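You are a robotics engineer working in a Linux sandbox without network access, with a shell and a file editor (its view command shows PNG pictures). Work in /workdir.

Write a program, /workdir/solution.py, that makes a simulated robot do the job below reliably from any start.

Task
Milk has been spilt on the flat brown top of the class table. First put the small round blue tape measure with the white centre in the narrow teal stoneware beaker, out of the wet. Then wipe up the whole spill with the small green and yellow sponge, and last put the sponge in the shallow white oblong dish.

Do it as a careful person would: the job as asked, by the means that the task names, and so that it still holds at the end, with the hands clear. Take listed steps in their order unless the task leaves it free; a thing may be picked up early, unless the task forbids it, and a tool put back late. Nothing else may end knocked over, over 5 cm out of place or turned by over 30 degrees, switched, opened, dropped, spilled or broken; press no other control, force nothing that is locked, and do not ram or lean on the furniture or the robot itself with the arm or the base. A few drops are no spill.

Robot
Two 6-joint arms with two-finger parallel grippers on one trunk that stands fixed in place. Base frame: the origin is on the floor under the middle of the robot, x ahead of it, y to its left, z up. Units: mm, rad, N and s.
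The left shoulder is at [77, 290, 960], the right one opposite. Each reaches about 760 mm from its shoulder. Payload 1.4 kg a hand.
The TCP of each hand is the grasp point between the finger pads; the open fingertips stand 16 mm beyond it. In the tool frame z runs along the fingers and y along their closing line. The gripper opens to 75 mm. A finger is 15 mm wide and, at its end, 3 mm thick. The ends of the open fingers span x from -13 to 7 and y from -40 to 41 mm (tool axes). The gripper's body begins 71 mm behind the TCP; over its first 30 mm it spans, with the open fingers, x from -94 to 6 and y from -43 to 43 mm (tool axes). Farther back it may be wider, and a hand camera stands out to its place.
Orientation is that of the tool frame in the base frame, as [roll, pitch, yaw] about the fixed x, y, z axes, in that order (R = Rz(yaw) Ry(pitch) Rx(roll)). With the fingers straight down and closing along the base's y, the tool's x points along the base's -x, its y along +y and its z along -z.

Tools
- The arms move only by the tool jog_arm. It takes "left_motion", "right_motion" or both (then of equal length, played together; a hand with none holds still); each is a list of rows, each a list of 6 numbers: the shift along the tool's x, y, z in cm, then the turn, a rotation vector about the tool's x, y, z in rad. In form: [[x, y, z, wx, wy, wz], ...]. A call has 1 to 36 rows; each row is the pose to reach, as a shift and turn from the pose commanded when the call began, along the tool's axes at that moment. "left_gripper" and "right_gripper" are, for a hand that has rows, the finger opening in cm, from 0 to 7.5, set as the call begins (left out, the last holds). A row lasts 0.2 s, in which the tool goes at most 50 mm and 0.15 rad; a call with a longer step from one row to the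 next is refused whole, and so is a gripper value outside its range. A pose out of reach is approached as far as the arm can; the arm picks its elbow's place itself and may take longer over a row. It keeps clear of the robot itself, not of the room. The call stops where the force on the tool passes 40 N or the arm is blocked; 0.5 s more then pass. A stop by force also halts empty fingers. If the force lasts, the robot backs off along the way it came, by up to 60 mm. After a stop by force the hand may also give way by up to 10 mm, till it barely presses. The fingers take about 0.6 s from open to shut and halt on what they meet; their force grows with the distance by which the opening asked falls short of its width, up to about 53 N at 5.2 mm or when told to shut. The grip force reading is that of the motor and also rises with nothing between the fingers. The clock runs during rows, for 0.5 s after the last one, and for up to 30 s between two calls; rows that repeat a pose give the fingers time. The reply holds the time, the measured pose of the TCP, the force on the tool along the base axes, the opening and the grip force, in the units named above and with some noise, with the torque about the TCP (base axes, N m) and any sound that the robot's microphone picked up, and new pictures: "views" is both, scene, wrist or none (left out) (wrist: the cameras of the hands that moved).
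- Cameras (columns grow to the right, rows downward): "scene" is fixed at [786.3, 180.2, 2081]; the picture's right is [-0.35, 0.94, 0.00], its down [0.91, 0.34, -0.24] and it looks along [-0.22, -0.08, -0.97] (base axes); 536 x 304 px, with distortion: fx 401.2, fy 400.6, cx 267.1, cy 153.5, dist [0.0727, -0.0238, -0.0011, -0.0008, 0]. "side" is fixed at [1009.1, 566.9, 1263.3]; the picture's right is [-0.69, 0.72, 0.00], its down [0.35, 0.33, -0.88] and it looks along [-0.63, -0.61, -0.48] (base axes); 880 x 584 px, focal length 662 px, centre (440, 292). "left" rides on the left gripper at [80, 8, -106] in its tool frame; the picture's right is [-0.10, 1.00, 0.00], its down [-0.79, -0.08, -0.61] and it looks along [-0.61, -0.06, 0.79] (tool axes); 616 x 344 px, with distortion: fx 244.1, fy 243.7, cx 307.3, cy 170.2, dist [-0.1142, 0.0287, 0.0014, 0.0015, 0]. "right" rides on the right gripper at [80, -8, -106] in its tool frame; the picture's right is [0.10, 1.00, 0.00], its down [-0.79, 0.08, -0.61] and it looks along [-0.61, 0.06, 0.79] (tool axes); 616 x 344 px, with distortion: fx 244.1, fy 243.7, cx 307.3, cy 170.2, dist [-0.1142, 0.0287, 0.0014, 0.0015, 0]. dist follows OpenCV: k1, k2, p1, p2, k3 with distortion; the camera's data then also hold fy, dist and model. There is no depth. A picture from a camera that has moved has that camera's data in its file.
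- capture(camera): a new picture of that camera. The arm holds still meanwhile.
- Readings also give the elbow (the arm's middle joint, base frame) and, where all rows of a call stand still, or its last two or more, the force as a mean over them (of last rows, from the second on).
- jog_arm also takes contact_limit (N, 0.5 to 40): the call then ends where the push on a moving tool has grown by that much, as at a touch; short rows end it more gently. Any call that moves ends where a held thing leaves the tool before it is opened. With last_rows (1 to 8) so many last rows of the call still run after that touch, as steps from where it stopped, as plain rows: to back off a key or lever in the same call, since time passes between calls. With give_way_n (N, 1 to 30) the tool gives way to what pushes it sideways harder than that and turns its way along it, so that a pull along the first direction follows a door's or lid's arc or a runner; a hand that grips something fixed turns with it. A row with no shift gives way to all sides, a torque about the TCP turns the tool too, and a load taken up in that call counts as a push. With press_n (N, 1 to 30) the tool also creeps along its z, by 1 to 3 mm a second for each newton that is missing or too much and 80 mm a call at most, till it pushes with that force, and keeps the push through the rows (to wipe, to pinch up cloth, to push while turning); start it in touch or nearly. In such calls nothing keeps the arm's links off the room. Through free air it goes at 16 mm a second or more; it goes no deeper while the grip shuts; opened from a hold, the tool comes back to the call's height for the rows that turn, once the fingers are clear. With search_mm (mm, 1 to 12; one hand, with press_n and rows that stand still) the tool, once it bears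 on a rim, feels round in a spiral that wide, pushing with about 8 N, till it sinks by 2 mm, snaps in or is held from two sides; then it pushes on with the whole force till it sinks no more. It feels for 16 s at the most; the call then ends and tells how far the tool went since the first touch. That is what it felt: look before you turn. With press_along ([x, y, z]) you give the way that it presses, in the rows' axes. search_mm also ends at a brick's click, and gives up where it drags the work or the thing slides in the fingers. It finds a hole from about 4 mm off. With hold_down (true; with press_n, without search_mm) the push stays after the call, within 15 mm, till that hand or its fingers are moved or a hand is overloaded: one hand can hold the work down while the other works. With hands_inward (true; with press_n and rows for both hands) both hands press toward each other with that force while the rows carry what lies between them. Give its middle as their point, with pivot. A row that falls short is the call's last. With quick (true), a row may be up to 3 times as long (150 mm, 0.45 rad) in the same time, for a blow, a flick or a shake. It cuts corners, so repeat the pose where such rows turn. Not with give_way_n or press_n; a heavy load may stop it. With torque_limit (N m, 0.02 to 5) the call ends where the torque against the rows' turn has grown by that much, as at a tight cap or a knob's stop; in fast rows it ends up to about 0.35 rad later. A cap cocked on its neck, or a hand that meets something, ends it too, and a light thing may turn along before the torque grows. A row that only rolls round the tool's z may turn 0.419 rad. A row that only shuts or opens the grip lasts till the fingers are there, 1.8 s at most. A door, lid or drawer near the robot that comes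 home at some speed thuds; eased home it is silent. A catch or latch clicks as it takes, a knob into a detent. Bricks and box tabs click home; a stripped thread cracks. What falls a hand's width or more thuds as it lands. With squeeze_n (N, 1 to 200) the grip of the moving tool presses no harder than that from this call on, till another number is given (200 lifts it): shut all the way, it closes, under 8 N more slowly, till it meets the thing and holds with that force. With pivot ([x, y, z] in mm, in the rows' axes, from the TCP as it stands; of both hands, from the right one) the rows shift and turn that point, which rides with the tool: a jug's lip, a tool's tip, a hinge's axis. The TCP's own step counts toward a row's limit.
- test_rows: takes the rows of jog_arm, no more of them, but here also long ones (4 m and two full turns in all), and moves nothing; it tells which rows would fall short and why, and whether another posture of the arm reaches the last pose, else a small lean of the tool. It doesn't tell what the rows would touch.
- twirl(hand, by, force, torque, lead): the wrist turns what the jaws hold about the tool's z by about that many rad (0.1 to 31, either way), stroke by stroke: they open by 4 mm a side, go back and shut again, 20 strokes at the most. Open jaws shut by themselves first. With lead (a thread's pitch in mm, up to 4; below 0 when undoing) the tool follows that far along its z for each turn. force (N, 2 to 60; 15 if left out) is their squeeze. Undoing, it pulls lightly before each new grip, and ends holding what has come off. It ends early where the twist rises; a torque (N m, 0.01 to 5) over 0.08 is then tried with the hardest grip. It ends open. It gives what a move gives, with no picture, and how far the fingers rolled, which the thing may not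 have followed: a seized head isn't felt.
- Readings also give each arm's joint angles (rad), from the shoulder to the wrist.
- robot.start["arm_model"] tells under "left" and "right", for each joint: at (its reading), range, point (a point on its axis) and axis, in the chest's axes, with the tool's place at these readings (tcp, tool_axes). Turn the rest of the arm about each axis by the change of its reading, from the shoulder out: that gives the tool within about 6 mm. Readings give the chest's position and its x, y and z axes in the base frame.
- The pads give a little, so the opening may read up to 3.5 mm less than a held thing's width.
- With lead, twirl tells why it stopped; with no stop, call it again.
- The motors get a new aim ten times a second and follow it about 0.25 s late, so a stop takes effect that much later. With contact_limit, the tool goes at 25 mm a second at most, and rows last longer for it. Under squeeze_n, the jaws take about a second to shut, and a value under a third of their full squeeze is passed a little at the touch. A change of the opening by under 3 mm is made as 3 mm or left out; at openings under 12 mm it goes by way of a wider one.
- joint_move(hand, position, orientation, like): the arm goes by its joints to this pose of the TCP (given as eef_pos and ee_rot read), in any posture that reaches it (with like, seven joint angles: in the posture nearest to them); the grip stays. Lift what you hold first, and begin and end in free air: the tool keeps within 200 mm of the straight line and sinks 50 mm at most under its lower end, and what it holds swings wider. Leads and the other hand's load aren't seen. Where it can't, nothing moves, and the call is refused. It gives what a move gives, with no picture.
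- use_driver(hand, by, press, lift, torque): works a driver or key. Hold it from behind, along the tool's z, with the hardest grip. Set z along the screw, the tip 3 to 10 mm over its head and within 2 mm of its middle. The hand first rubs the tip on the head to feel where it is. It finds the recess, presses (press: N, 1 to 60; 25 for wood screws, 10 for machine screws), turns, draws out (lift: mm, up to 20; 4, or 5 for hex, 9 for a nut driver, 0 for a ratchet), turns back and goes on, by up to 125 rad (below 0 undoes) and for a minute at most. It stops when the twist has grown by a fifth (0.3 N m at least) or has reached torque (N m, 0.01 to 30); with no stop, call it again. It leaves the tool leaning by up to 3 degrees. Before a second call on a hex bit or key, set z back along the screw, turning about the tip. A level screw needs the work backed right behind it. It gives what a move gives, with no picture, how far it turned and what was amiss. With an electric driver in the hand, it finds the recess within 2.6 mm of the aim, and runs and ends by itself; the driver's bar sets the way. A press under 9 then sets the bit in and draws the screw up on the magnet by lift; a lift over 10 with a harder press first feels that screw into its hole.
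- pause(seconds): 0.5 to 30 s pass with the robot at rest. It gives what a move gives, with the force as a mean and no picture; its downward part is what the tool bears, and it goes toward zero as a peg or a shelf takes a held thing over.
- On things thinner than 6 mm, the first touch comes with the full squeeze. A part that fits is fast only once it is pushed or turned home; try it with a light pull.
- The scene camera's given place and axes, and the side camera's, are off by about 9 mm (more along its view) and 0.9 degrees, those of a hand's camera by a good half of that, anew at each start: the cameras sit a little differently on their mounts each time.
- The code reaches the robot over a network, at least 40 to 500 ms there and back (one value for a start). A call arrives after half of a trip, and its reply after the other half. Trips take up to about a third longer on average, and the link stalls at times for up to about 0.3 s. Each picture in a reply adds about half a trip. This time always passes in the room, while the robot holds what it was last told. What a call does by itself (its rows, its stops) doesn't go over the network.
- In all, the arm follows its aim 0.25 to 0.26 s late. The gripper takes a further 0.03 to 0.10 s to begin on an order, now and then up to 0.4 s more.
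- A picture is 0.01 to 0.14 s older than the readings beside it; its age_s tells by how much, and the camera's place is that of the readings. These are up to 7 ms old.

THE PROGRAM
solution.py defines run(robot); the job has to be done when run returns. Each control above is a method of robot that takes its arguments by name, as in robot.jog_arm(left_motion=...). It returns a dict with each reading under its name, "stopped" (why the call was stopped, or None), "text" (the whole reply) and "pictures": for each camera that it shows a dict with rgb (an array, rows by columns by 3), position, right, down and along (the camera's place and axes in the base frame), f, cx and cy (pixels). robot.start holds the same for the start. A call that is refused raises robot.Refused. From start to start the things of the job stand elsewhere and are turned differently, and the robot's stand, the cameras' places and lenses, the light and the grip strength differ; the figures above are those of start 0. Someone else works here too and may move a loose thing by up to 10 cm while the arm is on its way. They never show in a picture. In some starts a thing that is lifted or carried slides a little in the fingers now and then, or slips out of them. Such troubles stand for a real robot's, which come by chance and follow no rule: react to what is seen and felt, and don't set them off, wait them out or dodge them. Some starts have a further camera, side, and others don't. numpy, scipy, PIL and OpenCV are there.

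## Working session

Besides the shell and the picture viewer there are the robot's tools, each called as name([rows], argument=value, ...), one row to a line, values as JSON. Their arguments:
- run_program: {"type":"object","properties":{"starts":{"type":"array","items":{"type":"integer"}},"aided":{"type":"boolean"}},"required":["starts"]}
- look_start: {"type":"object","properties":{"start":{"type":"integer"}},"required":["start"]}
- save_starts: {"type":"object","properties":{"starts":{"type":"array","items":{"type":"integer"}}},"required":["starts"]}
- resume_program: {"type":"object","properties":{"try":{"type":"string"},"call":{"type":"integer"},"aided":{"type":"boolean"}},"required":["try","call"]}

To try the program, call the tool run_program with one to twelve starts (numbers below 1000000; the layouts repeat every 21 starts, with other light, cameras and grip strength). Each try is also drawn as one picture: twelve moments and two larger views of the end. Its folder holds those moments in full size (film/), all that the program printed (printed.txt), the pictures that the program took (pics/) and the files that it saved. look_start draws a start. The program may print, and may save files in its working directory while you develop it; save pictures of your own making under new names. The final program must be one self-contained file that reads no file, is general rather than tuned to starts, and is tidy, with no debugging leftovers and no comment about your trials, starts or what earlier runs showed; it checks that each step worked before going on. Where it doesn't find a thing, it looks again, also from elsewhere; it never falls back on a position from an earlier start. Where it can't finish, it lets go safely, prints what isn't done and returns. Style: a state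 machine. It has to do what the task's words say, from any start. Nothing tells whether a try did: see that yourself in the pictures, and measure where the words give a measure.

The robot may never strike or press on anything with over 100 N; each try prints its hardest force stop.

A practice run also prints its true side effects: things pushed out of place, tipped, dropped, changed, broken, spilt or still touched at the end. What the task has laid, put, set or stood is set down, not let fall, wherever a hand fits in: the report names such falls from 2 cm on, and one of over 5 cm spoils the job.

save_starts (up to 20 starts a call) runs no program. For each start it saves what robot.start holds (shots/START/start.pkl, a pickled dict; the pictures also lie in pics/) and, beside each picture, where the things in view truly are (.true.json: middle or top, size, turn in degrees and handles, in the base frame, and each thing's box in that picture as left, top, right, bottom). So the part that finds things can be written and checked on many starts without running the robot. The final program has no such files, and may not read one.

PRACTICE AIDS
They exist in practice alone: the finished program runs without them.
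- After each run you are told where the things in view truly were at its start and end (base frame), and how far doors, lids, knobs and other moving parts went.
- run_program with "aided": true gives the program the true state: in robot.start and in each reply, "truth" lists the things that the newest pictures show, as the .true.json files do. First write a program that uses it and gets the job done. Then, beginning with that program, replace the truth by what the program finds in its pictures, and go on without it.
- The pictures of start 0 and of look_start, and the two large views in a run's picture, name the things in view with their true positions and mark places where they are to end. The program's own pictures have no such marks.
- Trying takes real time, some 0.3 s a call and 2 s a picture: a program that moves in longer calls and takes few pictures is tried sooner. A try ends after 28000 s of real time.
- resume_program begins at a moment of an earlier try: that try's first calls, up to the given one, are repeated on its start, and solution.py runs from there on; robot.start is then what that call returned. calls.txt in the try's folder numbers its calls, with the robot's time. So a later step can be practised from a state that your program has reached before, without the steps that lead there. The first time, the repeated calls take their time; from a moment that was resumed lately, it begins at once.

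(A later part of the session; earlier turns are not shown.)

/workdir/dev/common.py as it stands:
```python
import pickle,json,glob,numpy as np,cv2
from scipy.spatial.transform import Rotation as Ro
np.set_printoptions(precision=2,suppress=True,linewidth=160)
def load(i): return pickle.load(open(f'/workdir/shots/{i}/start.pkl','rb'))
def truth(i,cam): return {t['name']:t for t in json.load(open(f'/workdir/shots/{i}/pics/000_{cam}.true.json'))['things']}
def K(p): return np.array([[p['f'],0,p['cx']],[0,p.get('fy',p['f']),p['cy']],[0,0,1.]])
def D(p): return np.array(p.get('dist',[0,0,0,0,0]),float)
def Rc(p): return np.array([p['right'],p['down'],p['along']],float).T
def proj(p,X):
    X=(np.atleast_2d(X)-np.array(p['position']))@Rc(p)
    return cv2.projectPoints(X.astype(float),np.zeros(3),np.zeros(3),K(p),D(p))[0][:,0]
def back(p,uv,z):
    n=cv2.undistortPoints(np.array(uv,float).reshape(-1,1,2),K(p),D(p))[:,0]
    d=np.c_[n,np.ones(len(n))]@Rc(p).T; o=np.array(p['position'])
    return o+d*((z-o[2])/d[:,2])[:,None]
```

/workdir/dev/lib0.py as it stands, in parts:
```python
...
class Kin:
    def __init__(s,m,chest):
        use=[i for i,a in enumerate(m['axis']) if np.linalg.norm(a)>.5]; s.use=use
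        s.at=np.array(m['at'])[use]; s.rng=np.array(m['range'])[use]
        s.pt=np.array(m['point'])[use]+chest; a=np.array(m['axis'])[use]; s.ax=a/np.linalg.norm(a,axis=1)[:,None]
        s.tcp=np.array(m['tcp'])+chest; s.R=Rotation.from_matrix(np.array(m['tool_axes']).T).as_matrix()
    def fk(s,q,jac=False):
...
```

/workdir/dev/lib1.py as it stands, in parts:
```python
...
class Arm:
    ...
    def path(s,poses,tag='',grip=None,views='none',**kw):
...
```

View /workdir/dev/m.png

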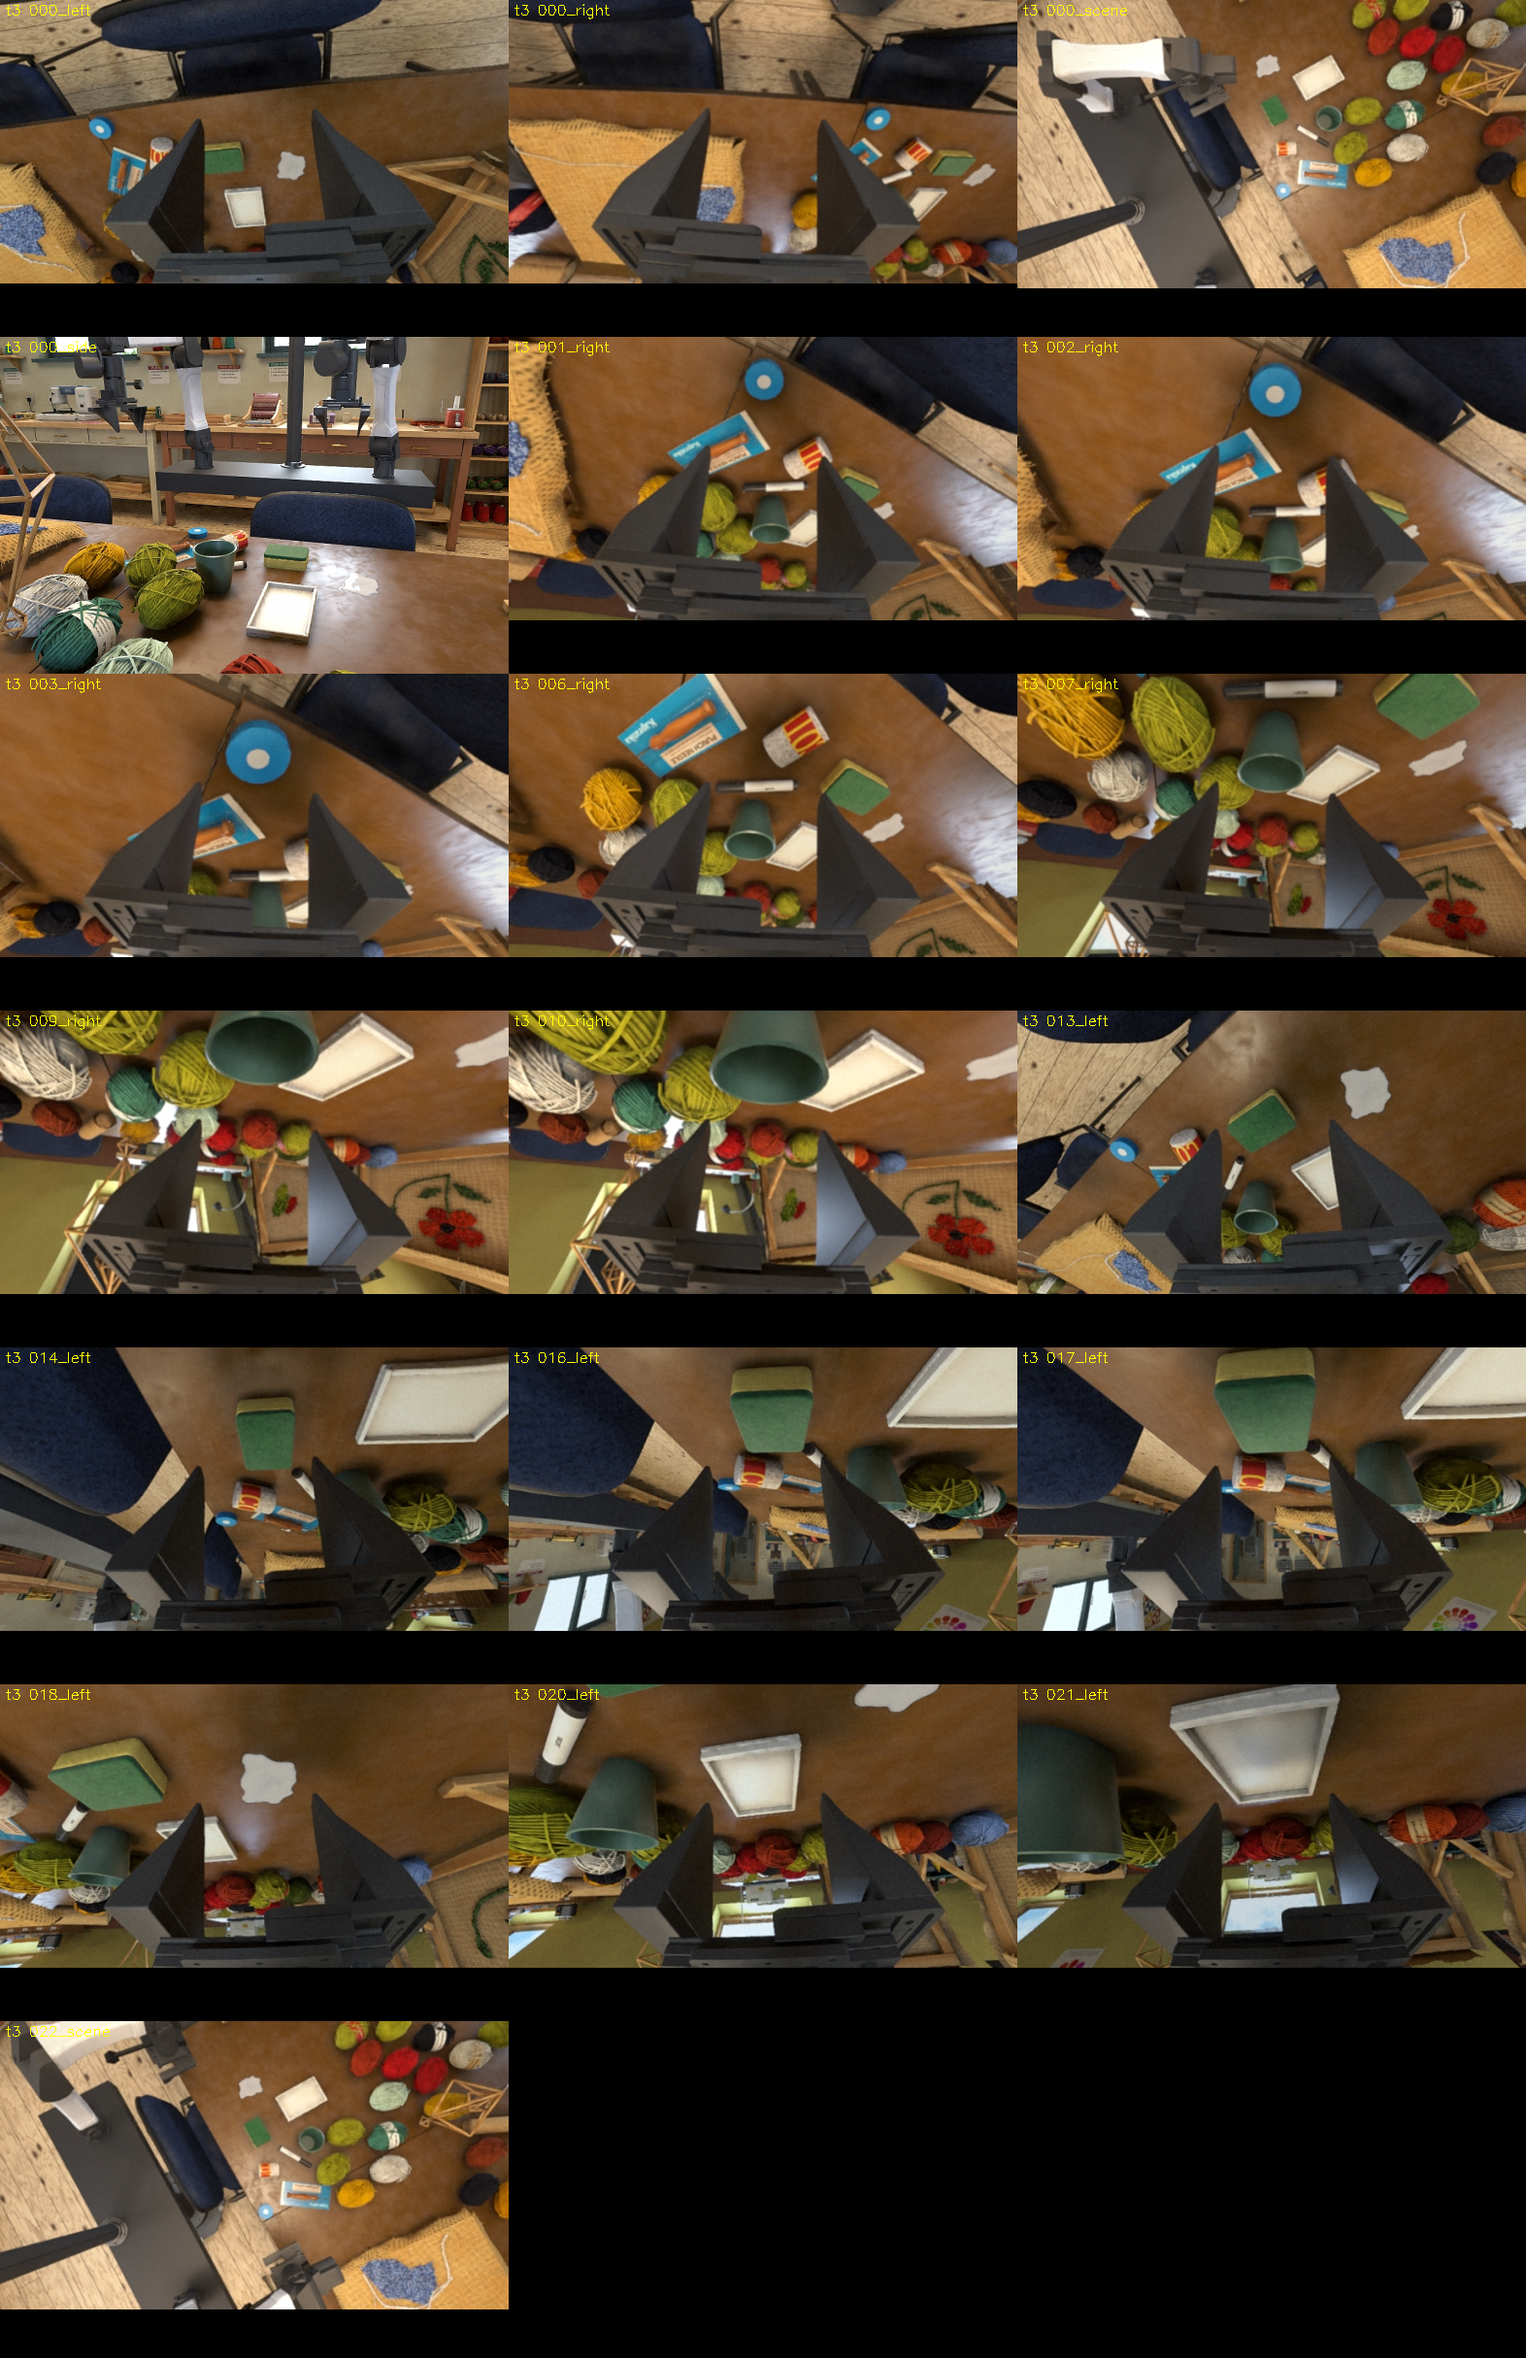

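```bash
mkdir -p /workdir/src && cd /workdir && cat > src/p1.py <<'EOF'
"""Put the tape measure in the beaker, wipe up the milk, and put the sponge in the dish.

The arms and cameras are not where they are read to be, so one Kalman filter (World) estimates
their errors together with the places of the things, from outlines fitted in the pictures. The
arms (Arm) move in that corrected frame, and a state machine (Job) does and checks the steps.

Lengths are in mm, angles in rad and forces in N. A pose is a 4 x 4 matrix; a step is a shift
followed by a rotation vector.
"""
import copy
from dataclasses import dataclass
from enum import Enum, auto
from itertools import product

import cv2
import numpy as np
from numpy import radians
from numpy.linalg import inv, norm, solve
from scipy.spatial.transform import Rotation

HANDS = ('left', 'right')
OPEN = 75.0                             # widest finger opening
TABLE_HEIGHT = 740.0                    # a usual table; the filter corrects it
WORK_AREA = ((330, 900), (-550, 550))   # x and y range in which things are looked for


# ---------------------------------------------------------------- geometry

def turn(vector):
    return cv2.Rodrigues(np.asarray(vector, float))[0]


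def frame(place=(0, 0, 0), rotation=np.eye(3)):
    pose = np.eye(4)
    pose[:3, :3], pose[:3, 3] = rotation, place
    return pose


def upright(place, yaw=0.0):
    return frame(place, turn([0, 0, yaw]))


def aim(place, yaw, pitch):
    """Tool pose with the fingers down, swung forward by pitch and headed along yaw."""
    return frame(place, turn([0, 0, yaw]) @ turn([0, np.pi - pitch, 0]))


def transform(pose, points):
    return np.asarray(points, float) @ pose[:3, :3].T + pose[:3, 3]


def nudge(pose, step):
    return frame(pose[:3, 3] + step[:3], turn(step[3:]) @ pose[:3, :3])


def step_between(start, end):
    swing = Rotation.from_matrix(end[:3, :3] @ start[:3, :3].T).as_rotvec()
    return np.r_[end[:3, 3] - start[:3, 3], swing]


def spread(shift, swing):
    """Standard deviations of a step; swing is given in degrees."""
    return np.r_[np.broadcast_to(shift, 3), radians(np.broadcast_to(swing, 3))]


def slab(length, width, corner, z):
    """Outline of a level rectangle with round corners; a circle if they take it all up."""
    angle = (np.arange(48) + 0.5) * np.pi / 24
    way = np.c_[np.cos(angle), np.sin(angle)]
    outline = corner * way + np.sign(way) * (length / 2 - corner, width / 2 - corner)
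    return np.c_[outline, np.full(48, z)]


def ring(radius, z):
    return slab(2 * radius, 2 * radius, radius, z)


class Chain:
    """Kinematics of one arm."""

    def __init__(self, model, chest):
        self.used = [i for i, axis in enumerate(model['axis']) if norm(axis) > 0.5]
        self.rest = np.array(model['at'])[self.used]
        self.limits = np.array(model['range'])[self.used].T
        self.points = transform(chest, model['point'])[self.used]
        axes = np.array(model['axis'])[self.used] @ chest[:3, :3].T
        self.axes = axes / norm(axes, axis=1, keepdims=True)
        tool_axes = Rotation.from_matrix(np.transpose(model['tool_axes'])).as_matrix()
        self.tool = chest @ frame(model['tcp'], tool_axes)

    def links(self, joints):
        poses = [np.eye(4)]
        for point, axis, angle in zip(self.points, self.axes, joints - self.rest):
            rotation = turn(axis * angle)
            poses.append(poses[-1] @ frame(point - rotation @ point, rotation))
        return poses[1:]

    def pose(self, joints):
        return self.links(joints)[-1] @ self.tool

    def jacobian(self, joints):
        links = self.links(joints)
        axes = np.array([link[:3, :3] @ axis for link, axis in zip(links, self.axes)])
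        points = np.array([transform(link, point) for link, point in zip(links, self.points)])
        return np.c_[np.cross(axes, (links[-1] @ self.tool)[:3, 3] - points), axes].T

    def solve(self, pose, joints):
        """Joint angles near the given ones that come nearest to the pose, and their miss."""
        weight = np.repeat([1.0, 200.0], 3)
        for _ in range(30):
            miss = weight * step_between(self.pose(joints), pose)
            if norm(miss) < 0.05:
                break
            slope = weight[:, None] * self.jacobian(joints)
            change = solve(slope.T @ slope + 25 * np.eye(6), slope.T @ miss)
            joints = np.clip(joints + change * 0.4 / max(0.4, abs(change).max()), *self.limits)
        return joints, norm(miss)


# ---------------------------------------------------------------- pictures

@dataclass
class Reading:
    """What the motors of one arm tell."""
    hand: str
    joints: np.ndarray
    tool: np.ndarray
    gap: float

    @classmethod
    def of(cls, reply, hand, chain):
        rotation = Rotation.from_euler('xyz', reply[f'{hand}_ee_rot']).as_matrix()
        return cls(hand, np.array(reply[f'{hand}_joint angles'])[chain.used],
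                   frame(reply[f'{hand}_eef_pos'], rotation), reply[f'{hand}_finger_gap'])


def log_colour(rgb):
    return np.log(rgb + 8)


def sample(image, pixels):
    pixels = np.asarray(pixels, np.float32)
    return cv2.remap(image, pixels[..., 0], pixels[..., 1], cv2.INTER_LINEAR,
                     borderMode=cv2.BORDER_REPLICATE)


class Picture:
    """One picture with its lens, its camera's given pose and, on a hand, that arm's reading."""

    def __init__(self, camera, data, reading=None):
        self.camera, self.reading = camera, reading
        self.rgb = np.asarray(data['rgb'], np.float32)
        axes = np.transpose([data['right'], data['down'], data['along']])
        self.given = frame(data['position'], Rotation.from_matrix(axes).as_matrix())
        self.focal = np.array([data['f'], data.get('fy', data['f'])])
        self.centre = np.array([data['cx'], data['cy']])
        self.distortion = np.array(data.get('dist', np.zeros(5)), float)
        self.hidden = np.zeros(self.rgb.shape[:2], np.uint8)

    def project(self, points):
        """Pixels of points given in the camera's frame."""
        x, y = np.clip(points[:, :2] / np.maximum(points[:, 2:], 1), -2.5, 2.5).T
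        k1, k2, p1, p2, k3 = self.distortion
        r = x * x + y * y
        gain = 1 + r * (k1 + r * (k2 + r * k3))
        bent = np.c_[x * gain + 2 * p1 * x * y + p2 * (r + 2 * x * x),
                     y * gain + 2 * p2 * x * y + p1 * (r + 2 * y * y)]
        return bent * self.focal + self.centre

    def rays(self, pixels):
        bent = (np.reshape(pixels, (-1, 1, 2)) - self.centre) / self.focal
        straight = cv2.undistortPoints(bent, np.eye(3), self.distortion)[:, 0]
        return np.c_[straight, np.ones(len(straight))]

    def shows(self, pixels):
        """Which pixels lie well inside the picture and are not behind the hand."""
        rows, columns = self.hidden.shape
        inside = np.clip(pixels, 4, (columns - 5, rows - 5))
        column, row = inside.round().astype(int).T
        return (inside == pixels).all(axis=1) & (self.hidden[row, column] == 0)

    def silhouette(self, points, margin=0):
        """Mask of the convex hull of points given in the camera's frame."""
        mask = np.zeros_like(self.hidden)
        hull = cv2.convexHull(self.project(points).round().astype(np.int32))
        cv2.fillConvexPoly(mask, hull, 1)
        if margin:
            cv2.polylines(mask, [hull], True, int(margin > 0), 2 * abs(margin))
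        return mask

    def balance(self, table_pixels):
        """Take out the camera's colour cast and gain, by the brown of the table."""
        colour = log_colour(cv2.GaussianBlur(self.rgb, (0, 0), 0.8))
        tint = colour - colour[..., 1:2] * np.float32([1, 0, 1])
        brown = sample(tint, table_pixels[None])[0] if len(table_pixels) else np.empty((0, 3))
        brown = brown[(abs(brown - TABLE_TINT)[:, ::2] < (0.25, 0.4)).all(axis=1)]
        cast = np.median(brown, axis=0) - TABLE_TINT if len(brown) > 30 else np.zeros(3)
        self.red, self.light, self.blue = np.moveaxis(tint - np.float32(cast), 2, 0)
        self.light = self.light - TABLE_TINT[1]


TABLE_TINT = np.array([0.42, 4.3, -0.6])     # log of red / green, of green and of blue / green


# ---------------------------------------------------------------- the things

@dataclass
class Shape:
    """A convex body of one colour, with its origin at the middle of the thing's foot."""
    corners: np.ndarray
    channel: tuple      # weights of log R, G and B: the sum rises from the background inward
    likeness: object    # of a picture's red, blue and light: above 0 for the thing's colour
    oblong: bool = False

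    def contrast(self, rgb):
        return log_colour(rgb) @ np.float32(self.channel)

    def outline(self, picture, pose, count=72):
        """Points of the body on its outline in the picture, and their ways along it."""
        seen = transform(pose, self.corners)
        hull = cv2.convexHull(np.float32(1000 * seen[:, :2] / seen[:, 2:]), returnPoints=False)
        start, end = hull[:, 0], np.roll(hull[:, 0], -1)
        pixels = picture.project(seen)
        run = np.r_[0, np.cumsum(norm(pixels[end] - pixels[start], axis=1) + 1e-6)]
        side, share = np.divmod(np.interp((np.arange(count) + 0.5) * run[-1] / count,
                                          run, np.arange(len(run))), 1)
        start, end = start[side.astype(int)], end[side.astype(int)]
        ways = self.corners[end] - self.corners[start]
        return self.corners[start] + share[:, None] * ways, ways


class Fingers:
    """The two wedge-shaped fingers at one opening, in the tool's frame."""
    Z = np.array([13, 10, 4, -4, -14, -26, -38, -50.0])
    BACK = 6.8
    FRONT = np.array([-2, -6.1, -12, -18.8, -25.1, -32.7, -40.8, -50.6])
    THICKNESS = np.array([1.9, 3, 3.9, 5.5, 7.2, 12.2, 17.3, 22.3])

    def __init__(self, gap):
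        self.gap = gap

    def ridges(self, side):
        """The long edges of one finger: outer back, inner front, inner back and outer front."""
        inner = np.full(len(self.Z), side * self.gap / 2)
        outer, back = inner + side * self.THICKNESS, np.full(len(self.Z), self.BACK)
        return [np.c_[x, y, self.Z] for x, y in
                ((back, outer), (self.FRONT, inner), (back, inner), (self.FRONT, outer))]

    @staticmethod
    def contrast(rgb):
        red, green, blue = np.moveaxis(log_colour(rgb), -1, 0)
        bright = np.maximum(log_colour(rgb).max(axis=-1) - np.log(70), 0)
        return -np.minimum(abs(red - green - 0.06) + abs(blue - green + 0.03) + bright, 0.7)

    def outline(self, picture, pose):
        points, ways = [], []
        for side in (-1, 1):
            outer, inner = self.ridges(side)[:2]
            for ridge, sense in ((outer, side), (inner[1:-1], -side)):
                for share in (0.25, 0.75):
                    points += list(ridge[:-1] + share * np.diff(ridge, axis=0))
                    ways += list(sense * np.diff(ridge, axis=0))
            points.append([self.BACK - 1, side * (self.gap / 2 + 1.5), self.Z[0] + 1])
            ways.append([0, 1, 0])
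        return np.array(points), np.array(ways, float)

    def parts(self):
        """Convex pieces that cover what the hand's own camera sees of the hand."""
        rail = list(product((-60, 8), (-75, 75), (-56, -80)))
        return [np.array(rail, float)] + [np.vstack(self.ridges(side)) for side in (-1, 1)]


def least(*maps):
    return np.minimum.reduce(maps)


TAPE_RADIUS, TAPE_HEIGHT = 26.2, 16.0
BEAKER_HEIGHT, BEAKER_MOUTH = 85.2, 37.5
SPONGE_SIZE = (94.3, 64.1, 32.0)
DISH_INSIDE, DISH_FLOOR = (144.0, 84.0), 6.0

SHAPES = {
    'dish': Shape(
        np.vstack([slab(156.5, 96, 2, 0), slab(160.5, 100, 2, 15.4)]), (-1, 0, 1),
        lambda red, blue, light: least(0.3 - abs(red - 0.05), blue + 0.4, light + 0.1),
        oblong=True),
    'sponge': Shape(
        np.vstack([slab(*SPONGE_SIZE[:2], 8.4, 26), slab(*SPONGE_SIZE[:2], 8.4, 30),
                   slab(90.3, 60.1, 8.4, SPONGE_SIZE[2])]), (-1, 1, 0),
        lambda red, blue, light: least(-0.05 - red, -0.1 - blue, blue + 1.1),
        oblong=True),
    'beaker': Shape(
        np.vstack([ring(29, 0), ring(30.2, 10), ring(42.5, BEAKER_HEIGHT - 1),
                   ring(41.5, BEAKER_HEIGHT)]), (-1, 0.6, 0.4),
        lambda red, blue, light: least(0.05 - red, blue + 0.7, 0.25 - blue)),
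    'tape': Shape(
        np.vstack([ring(TAPE_RADIUS - 1.5, 0), ring(TAPE_RADIUS, 1.5),
                   ring(TAPE_RADIUS, TAPE_HEIGHT - 1.5), ring(TAPE_RADIUS - 1.5, TAPE_HEIGHT)]),
        (-1, 0, 1),
        lambda red, blue, light: least(blue - red - 0.1, blue + 0.15, -red)),
}


# ---------------------------------------------------------------- fitting outlines

@dataclass
class Sighting:
    """A body's pose in a camera's frame, as its outline in one picture tells it."""
    pose: np.ndarray
    rest: np.ndarray         # the step from pose that the outline alone would ask for
    covariance: np.ndarray
    visible: float           # share of the outline that is in view
    support: float           # share of that part which lies on an edge in the picture


def find_edges(picture, shape, pixels, normals, reach):
    """Offsets along the outward normals to the body's edge, and where there is one."""
    offsets = np.arange(-reach - 4, reach + 4.1, 0.5)
    lines = pixels[:, None] + offsets[:, None] * normals[:, None]
    across = (normals[:, ::-1] * (-1, 1))[:, None]
    colours = sum(sample(picture.rgb, lines + k * across) for k in (-1, 0, 1)) / 3
    contrast = shape.contrast(colours)
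    drop = (contrast[:, :-8] - contrast[:, 8:])[:, 4:-4]
    best, each = np.argmax(drop - 0.005 * abs(offsets[8:-8]), axis=1), np.arange(len(pixels))
    ramp = colours[each[:, None], best[:, None] + np.arange(2, 15)]
    ramp -= ramp[:, -1:]
    inside = (ramp * ramp[:, :1]).sum(axis=2) / ((ramp[:, :1] ** 2).sum(axis=2) + 1e-6)
    return offsets[best + 8] + (inside.clip(0, 1).sum(axis=1) - 6.5) / 2, drop[each, best] > 0.13


def fit_outline(picture, shape, guess, covariance, reach):
    """Draw the body's outline onto the edges within reach (pixels); None if it is out of view."""
    stiffness, step = inv(covariance), np.zeros(6)
    for reach in np.r_[np.geomspace(reach, 3, 5), 3].round():
        pose = nudge(guess, step)
        if pose[2, 3] < 90:
            return None
        points, ways = shape.outline(picture, pose)
        seen = transform(pose, points)
        pixels = picture.project(seen)
        along = picture.project(transform(pose, points + 0.01 * ways)) - pixels
        normals = along[:, ::-1] * (1, -1) / (norm(along, axis=1, keepdims=True) + 1e-9)
        offsets, found = find_edges(picture, shape, pixels, normals, reach)
        visible = picture.shows(pixels)
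        found &= visible
        if found.sum() < 12:
            return None
        pull = np.transpose([((picture.project(seen + axis) - pixels) * normals).sum(axis=1)
                             for axis in 0.1 * np.eye(3)]) / 0.1
        slope = np.c_[pull, np.cross(seen - pose[:3, 3], pull)]
        change = np.zeros(6)
        for _ in range(4):
            weight = found / (1 + ((offsets - slope @ change) / (reach / 3)) ** 2) ** 2 / 2
            firmness = slope.T @ (weight[:, None] * slope)
            change = solve(firmness + stiffness, slope.T @ (weight * offsets) - stiffness @ step)
        step += change
    offsets -= slope @ change
    own = inv(firmness + np.diag(spread(300, 60) ** -2))
    ray = pose[:3, 3] / norm(pose[:3, 3])
    flaws = np.diag(spread(0.4 + 0.001 * pose[2, 3], 0.7) ** 2)
    flaws[:3, :3] += np.outer(ray, ray) * (0.008 * pose[2, 3]) ** 2
    tolerance = 0.6 + 0.7 * picture.focal[0] / pose[2, 3]
    return Sighting(nudge(guess, step), own @ slope.T @ (weight * offsets), own + flaws,
                    visible.mean(), (found & (abs(offsets) < tolerance)).sum() / visible.sum())
EOF
cat > src/p2.py <<'EOF'


# ---------------------------------------------------------------- the estimate of everything

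STANDING = spread((40, 40, 0.5), (0.3, 0.3, 20))    # a thing just found on the table
FALLEN = spread((40, 40, 12), (12, 12, 20))         # one that may lie on or against another
IN_HAND = spread((6, 1.5, 6), (4, 12, 3))           # one in the fingers, in the tool's axes


class World:
    """Kalman filter over joint offsets, camera mounts, the table's height and the things."""

    def __init__(self, chains):
        spreads = {'table': [10.0], 'scene': spread(12, 1.0)}
        for hand in HANDS:
            spreads[hand] = spread(5.5, 0.5)
            spreads[f'{hand} joints'] = radians([1.0, 1.6, 1.6, 2.4, 2.4, 2.8])
        spreads.update({name: STANDING for name in SHAPES})
        ends = np.cumsum([len(values) for values in spreads.values()])
        self.slots = {name: np.arange(end - len(spreads[name]), end)
                      for name, end in zip(spreads, ends)}
        self.mean = np.zeros(ends[-1])
        self.covariance = np.diag(np.concatenate(list(spreads.values())) ** 2)
        self.chains = chains
        self.anchors = {}     # pose of each known thing on the table or in the hand
        self.holders = {}     # the Arm that holds a thing
        self.fallen = set()   # things that need not stand flat on the table

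    def part(self, name):
        return self.mean[self.slots[name]]

    @property
    def table(self):
        return TABLE_HEIGHT + self.part('table')[0]

    def tool(self, reading):
        """True pose of the tool at this reading."""
        chain, offsets = self.chains[reading.hand], self.part(f'{reading.hand} joints')
        return chain.pose(reading.joints + offsets) @ inv(chain.pose(reading.joints)) @ reading.tool

    def camera(self, picture):
        """True pose of the camera that took this picture."""
        pose = picture.given @ nudge(np.eye(4), self.part(picture.camera))
        if picture.reading:
            pose = self.tool(picture.reading) @ inv(picture.reading.tool) @ pose
        return pose

    def relative(self, name):
        """Pose of a thing on the table or, if it is held, in the tool's frame."""
        return nudge(self.anchors[name], self.part(name))

    def pose(self, name):
        holder = self.holders.get(name)
        base = self.tool(holder.reading) if holder else frame((0, 0, self.table))
        return base @ self.relative(name)

    def place(self, name, anchor, deviations, holder=None):
        """Start afresh with a thing: on the table, or in the hand of holder."""
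        slots = self.slots[name]
        self.anchors[name], self.holders[name] = anchor, holder
        self.mean[slots] = self.covariance[slots] = self.covariance[:, slots] = 0
        self.loosen(name, deviations)

    def loosen(self, name, deviations):
        self.covariance[self.slots[name], self.slots[name]] += np.square(deviations)

    def on_plane(self, picture, pixels, height=0.0):
        """Where the rays of these pixels meet a level plane over the table."""
        camera = self.camera(picture)
        rays = picture.rays(pixels) @ camera[:3, :3].T
        drop = camera[2, 3] - self.table - height
        return camera[:3, 3] + rays * drop / np.maximum(-rays[:, 2:], 1e-3)

    def pixels(self, picture, points):
        return picture.project(transform(inv(self.camera(picture)), points))

    def predict(self, picture, name):
        """Pose of a thing (or the fingers) in the camera's frame, and its slope by the state."""
        def in_camera():
            body = self.tool(picture.reading) if name == 'fingers' else self.pose(name)
            return inv(self.camera(picture)) @ body

        pose, slope = in_camera(), np.zeros((6, len(self.mean)))
        for key in (picture.camera, f'{picture.camera} joints', 'table', name):
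            for index in self.slots.get(key, ()):
                self.mean[index] += 1e-4
                slope[:, index] = step_between(pose, in_camera()) / 1e-4
                self.mean[index] -= 1e-4
        return pose, slope

    def absorb(self, picture, name, sighting):
        """Take a sighting into the estimate, unless it is too far from what was expected."""
        before = self.mean.copy()
        for _ in range(2):
            pose, slope = self.predict(picture, name)
            news = step_between(pose, sighting.pose) + sighting.rest + slope @ (self.mean - before)
            weight = inv(slope @ self.covariance @ slope.T + sighting.covariance)
            self.surprise = news @ weight @ news
            if news @ weight @ news > 30:
                self.mean = before
                return False
            gain = self.covariance @ slope.T @ weight
            self.mean = before + gain @ news
        self.covariance -= gain @ slope @ self.covariance
        self.covariance = (self.covariance + self.covariance.T) / 2
        return True

    def sight(self, picture, name, reach=None):
        """Fit a thing's outline where it is expected; None unless outline and colour match."""
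        shape = Fingers(picture.reading.gap) if name == 'fingers' else SHAPES[name]
        guess, slope = self.predict(picture, name)
        covariance = slope @ self.covariance @ slope.T + np.diag(spread(0.5, 0.3) ** 2)
        doubt = np.sqrt(covariance[0, 0] + covariance[1, 1]) * picture.focal[0] / norm(guess[:3, 3])
        sighting = fit_outline(picture, shape, guess, covariance, reach or np.clip(2 * doubt, 5, 20))
        if sighting is None:
            return None
        sighting.colour = 1.0
        if name != 'fingers':
            body = picture.silhouette(transform(sighting.pose, shape.corners), -1) > picture.hidden
            likeness = shape.likeness(picture.red[body], picture.blue[body], picture.light[body])
            sighting.colour = np.mean(likeness > 0) if body.any() else 0.0
            sighting.tint = [np.median(c[body]) for c in (picture.red, picture.blue, picture.light)] if body.any() else [0,0,0]
        return sighting

    def guesses(self, picture, name):
        """Poses on the table at which patches of the thing's colour and about its size lie."""
        shape, found = SHAPES[name], []
        heights = shape.corners[:, 2]
        likeness = shape.likeness(picture.red, picture.blue, picture.light) - 9.0 * picture.hidden
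        for level in (0, 0.08, 0.16, 0.28):
            mask = cv2.morphologyEx(np.uint8(likeness > level), cv2.MORPH_OPEN, np.ones((3, 3)))
            for patch in cv2.findContours(mask, cv2.RETR_LIST, cv2.CHAIN_APPROX_NONE)[0]:
                if len(patch) < 20:
                    continue
                rim = self.on_plane(picture, patch, (heights.min() + heights.max()) / 2)
                middle, sides, angle = cv2.minAreaRect(np.float32(rim[:, :2]))
                if not all(low < at < high for at, (low, high) in zip(middle, WORK_AREA)):
                    continue
                yaw = radians(angle + 90 * (sides[0] < sides[1])) if shape.oblong else 0.0
                guess = upright((*middle, 0), yaw)
                body = self.pixels(picture, transform(guess, shape.corners) + (0, 0, self.table))
                fill = cv2.contourArea(patch) / cv2.contourArea(cv2.convexHull(np.float32(body)))
                if 0.35 < fill < 1.7 and all(norm(guess - other) > 5 for other in found):
                    found.append(guess)
        return found

    def search(self, picture, name):
        """The best match for a thing anywhere in the picture: its sighting, or None."""
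        matches = []
        for guess in self.guesses(picture, name):
            trial = copy.copy(self)
            trial.mean, trial.covariance = self.mean.copy(), self.covariance.copy()
            trial.anchors, trial.holders = dict(self.anchors), dict(self.holders)
            trial.place(name, guess, FALLEN if name in self.fallen else STANDING)
            reach = 15 * picture.focal[0] / norm((trial.pose(name) - self.camera(picture))[:3, 3])
            sighting = trial.sight(picture, name, np.clip(reach, 4, 20))
            if sighting and trial.absorb(picture, name, sighting):
                sighting.surprise = trial.surprise
                matches.append((sighting, trial.relative(name)))
        return matches

    def prepare(self, picture):
        """Calibrate a hand's camera by its fingers, mask the hand and balance the colours."""
        if picture.reading:
            fingers = Fingers(picture.reading.gap)
            self.loosen(f'{picture.camera} joints', radians(0.08))
            sighting = self.sight(picture, 'fingers') if fingers.gap > OPEN - 10 else None
            picture.fs = sighting
            if sighting and sighting.support > 0.6:
                self.absorb(picture, 'fingers', sighting)
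            tool = inv(self.camera(picture)) @ self.tool(picture.reading)
            for part in fingers.parts():
                picture.hidden |= picture.silhouette(transform(tool, part), 4)
        grid = np.array(list(product(range(380, 720, 10), range(-350, 450, 10), [self.table])))
        pixels = self.pixels(picture, grid)
        picture.balance(pixels[picture.shows(pixels)])
EOF
cat src/p1.py src/p2.py > dev/sol.py
cat > dev/t1.py <<'EOF'
import sys,time,pickle; sys.path.insert(0,'/workdir/dev')
from common import load,truth
from sol import *
np.set_printoptions(precision=2,suppress=True,linewidth=200)
g,M,N=pickle.load(open('/workdir/dev/fing.pkl','rb'))
def setup(s):
    chest=frame(s['chest position'],np.transpose(s['chest axes']))
    ch={h:Chain(s['arm_model'][h],chest) for h in HANDS}
    return ch,World(ch)
def pic(r,cam,ch): return Picture(cam,r['pictures'][cam],Reading.of(r,cam,ch[cam]) if cam in HANDS else None)
def tpos(i):
    T={}
    for c in('side','left','right','scene'): T.update(truth(i,c))
    return dict(tape=T['tape measure']['centre'][:2],beaker=T['stoneware beaker']['centre'][:2],sponge=T['sponge']['centre'][:2],dish=T['wool soap dish']['top'][:2])
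if __name__=='__main__':
  rows=[];t0=time.time()
  for i in range(40):
    s=load(i);TP=tpos(i)
    for cam in('scene','left','right'):
        ch,w=setup(s);p=pic(s,cam,ch);w.prepare(p)
        if cam!='scene':
            m=(inv(p.reading.tool)@p.given)[:3,:3]@w.part(cam)[:3]
            rows.append((i,cam,'fingers',norm(m-M[(i,cam)][:3]+[0,0,2]),p.fs.visible,p.fs.support,1,0,0,0,0))
        for n in SHAPES:
            for sg,rel in w.search(p,n):
                rows.append((i,cam,n,norm(rel[:2,3]-TP[n]),sg.visible,sg.support,sg.colour,sg.surprise,*sg.tint))
  print(time.time()-t0);pickle.dump(rows,open('/workdir/dev/t1.pkl','wb'))
  for n in ['fingers']+list(SHAPES):
    for cam in('scene','left','right'):
        R=[r for r in rows if r[1]==cam and r[2]==n]
        if not R: continue
        best={}
        for r in R:
            if r[3]<45 and (r[0] not in best or r[5]>best[r[0]][5]): best[r[0]]=r
        A=np.array([r[3:] for r in best.values()]);F=sorted([r for r in R if r[3]>=45],key=lambda r:-r[5]*r[6])[:3]
        print(n,cam,len(best))
        if len(A): print('   min',A.min(0),'\n   med',np.median(A,0),'\n   max',A.max(0))
        for f in F: print('      false',f[0],np.array(f[3:]))
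EOF
python3 dev/t1.py
```

```text
35.62366437911987
fingers left 40
   min [0.09 1.   0.9  1.   0.   0.   0.   0.  ] 
   med [0.79 1.   0.98 1.   0.   0.   0.   0.  ] 
   max [2.45 1.   1.   1.   0.   0.   0.   0.  ]
fingers right 40
   min [0.28 1.   0.94 1.   0.   0.   0.   0.  ] 
   med [0.97 1.   1.   1.   0.   0.   0.   0.  ] 
   max [1.83 1.   1.   1.   0.   0.   0.   0.  ]
dish scene 36
   min [ 2.42  1.    0.53  0.53  0.03  0.04 -0.4   0.66] 
   med [16.06  1.    1.    1.    0.23  0.15 -0.3   0.86] 
   max [28.11  1.    1.    1.    2.63  0.21 -0.13  0.96]
      false 37 [375.97   0.72   0.54   0.97   0.28   0.05  -0.13   0.72]
      false 17 [359.59   0.64   0.57   0.91   0.1    0.07  -0.14   0.97]
      false 36 [345.68   0.72   0.52   0.91   0.11   0.05  -0.14   0.83]
dish left 17
   min [10.68  0.42  0.43  0.7   0.03 -0.01 -0.18  0.7 ] 
   med [34.54  0.6   0.66  0.97  0.24  0.09 -0.15  0.85] 
   max [44.87  1.    1.    1.    1.76  0.13 -0.11  0.98]
      false 17 [68.75  0.39  1.    0.98  1.46  0.08 -0.14  0.96]
      false 8 [55.53  0.42  0.87  0.87  0.19  0.09 -0.15  0.89]
      false 23 [48.34  0.46  0.85  0.78  0.36  0.09 -0.15  0.87]
dish right 8
   min [20.88  0.53  0.42  0.67  0.35  0.05 -0.16  0.65] 
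   med [30.2   0.64  0.74  0.9   0.65  0.09 -0.15  0.77] 
   max [44.83  0.79  0.98  1.    4.14  0.12 -0.11  0.94]
      false 4 [55.6   0.67  0.9   0.99  1.09  0.06 -0.09  0.93]
      false 15 [101.04   0.65   0.85   1.     1.23   0.03  -0.12   0.92]
      false 38 [653.44   0.33   0.67   1.     0.33  -0.06   0.17   0.45]
sponge scene 40
   min [ 1.67  1.    0.97  0.99  0.02 -0.4  -0.79 -0.03] 
   med [13.52  1.    1.    1.    0.36 -0.35 -0.68  0.17] 
   max [29.18  1.    1.    1.    1.44 -0.28 -0.58  0.28]
      false 34 [440.75   1.     0.47   0.94   3.9   -0.35  -0.38   0.27]
      false 39 [405.14   1.     0.44   0.95   0.48  -0.37  -0.35   0.31]
      false 19 [419.76   0.46   0.48   0.85   0.31  -0.36  -0.38   0.18]
sponge left 32
   min [ 7.21  0.64  0.84  0.79  0.03 -0.35 -0.52  0.27] 
   med [10.76  1.    1.    1.    0.55 -0.34 -0.5   0.31] 
   max [35.82  1.    1.    1.    5.39 -0.31 -0.45  0.33]
      false 19 [104.39   0.6    0.84   0.99  13.31  -0.34  -0.5    0.29]
      false 15 [112.4    0.85   0.79   1.    10.13  -0.33  -0.52   0.31]
      false 34 [108.12   1.     0.68   1.    14.84  -0.34  -0.5    0.31]
sponge right 33
   min [ 3.15  0.54  0.94  0.99  0.03 -0.32 -0.45  0.32] 
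   med [23.4   1.    0.99  1.    0.92 -0.19 -0.37  0.43] 
   max [43.81  1.    1.    1.   11.31 -0.17 -0.33  0.46]
      false 1 [158.12   0.39   0.86   0.89   0.14  -0.15  -0.14  -0.05]
      false 22 [161.34   0.42   0.8    0.79   0.04  -0.1   -0.2   -0.13]
      false 17 [189.86   0.5    0.67   0.8    0.33  -0.11  -0.2   -0.1 ]
beaker scene 35
   min [ 4.21  1.    0.38  0.47  0.23 -0.17 -0.52 -0.37] 
   med [16.02  1.    0.62  0.64  2.49 -0.08 -0.37 -0.06] 
   max [33.16  1.    0.94  0.93  8.74  0.07 -0.29  0.13]
      false 38 [167.27   1.     0.49   0.83   0.17  -0.36  -0.61   0.25]
      false 4 [231.4    1.     0.49   0.8    2.37  -0.29  -0.42   0.3 ]
      false 39 [218.46   1.     0.49   0.78   0.97  -0.25  -0.33   0.38]
beaker left 0
      false 39 [130.06   0.54   0.46   0.72   1.49   0.04  -0.12   0.96]
      false 35 [214.35   1.     0.54   0.53   1.54   0.01  -0.11   0.42]
      false 24 [189.55   0.96   0.55   0.51   1.55   0.04  -0.11   0.46]
beaker right 5
   min [ 3.75  0.53  0.84  0.92  0.99 -0.13 -0.23 -0.13] 
   med [ 8.49  0.62  0.9   0.97  1.62 -0.11 -0.19 -0.07] 
   max [22.56  0.92  1.    0.97  3.47 -0.08 -0.17 -0.01]
      false 5 [56.78  0.62  0.76  0.97  1.24 -0.13 -0.19 -0.16]
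      false 38 [486.52   0.47   0.38   0.91   0.34  -0.06   0.18   0.44]
      false 25 [181.44   0.76   0.45   0.52   0.36   0.02  -0.08   0.44]
tape scene 21
   min [ 1.57  1.    0.75  0.69  1.86 -0.44 -0.11  0.34] 
   med [20.69  1.    0.96  0.78  3.47 -0.31  0.    0.7 ] 
   max [38.16  1.    1.    0.86  5.37 -0.22  0.07  0.78]
      false 20 [219.91   1.     0.49   0.82   0.35  -0.39  -0.1    0.28]
      false 13 [217.36   1.     0.5    0.78   0.71  -0.42  -0.1    0.25]
      false 31 [208.96   1.     0.44   0.78   0.22  -0.31  -0.08   0.35]
tape left 40
   min [ 3.03  1.    0.83  0.88  0.42 -0.81  0.07  0.47] 
   med [16.35  1.    0.97  0.91  1.39 -0.76  0.16  0.64] 
   max [33.73  1.    1.    0.93  6.22 -0.68  0.2   0.7 ]
      false 15 [284.74   1.     0.57   0.71   1.    -0.44   0.07   0.44]
      false 38 [286.36   1.     0.54   0.73   0.11  -0.48   0.1    0.44]
      false 23 [256.08   1.     0.57   0.67   0.99  -0.38   0.08   0.42]
tape right 40
   min [ 1.06  1.    0.85  0.86  0.07 -0.84  0.11  0.57] 
   med [17.23  1.    0.94  0.91  1.15 -0.79  0.2   0.65] 
   max [34.55  1.    1.    0.94  3.22 -0.62  0.22  0.74]
      false 8 [223.9    0.46   0.64   1.     0.33  -0.63   0.11   0.47]
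      false 33 [237.12   0.46   0.61   1.     0.34  -0.52   0.1    0.48]
      false 23 [233.98   0.57   0.44   1.     0.3   -0.61   0.09   0.44]
```

```bash
cd /workdir; cat > dev/t2.py <<'EOF'
from t1 import *
ims=[];rows=[]
for i in range(40):
    s=load(i);ch,w=setup(s);p=pic(s,'scene',ch);w.prepare(p)
    X,Y=np.meshgrid(np.arange(340,860,2.5),np.arange(360,-280,-2.5))
    px=w.pixels(p,np.c_[X.ravel(),Y.ravel(),np.full(X.size,750)]).reshape(*X.shape,2)
    im=sample(p.rgb,px)[...,::-1].astype(np.uint8).copy();cv2.putText(im,str(i),(3,14),0,.5,(0,255,255),1);ims.append(im)
cv2.imwrite('/workdir/dev/m.png',np.vstack([np.hstack(ims[i:i+8]) for i in range(0,40,8)]))
EOF
cd dev; python3 t2.py
```

```text
(no output)
```

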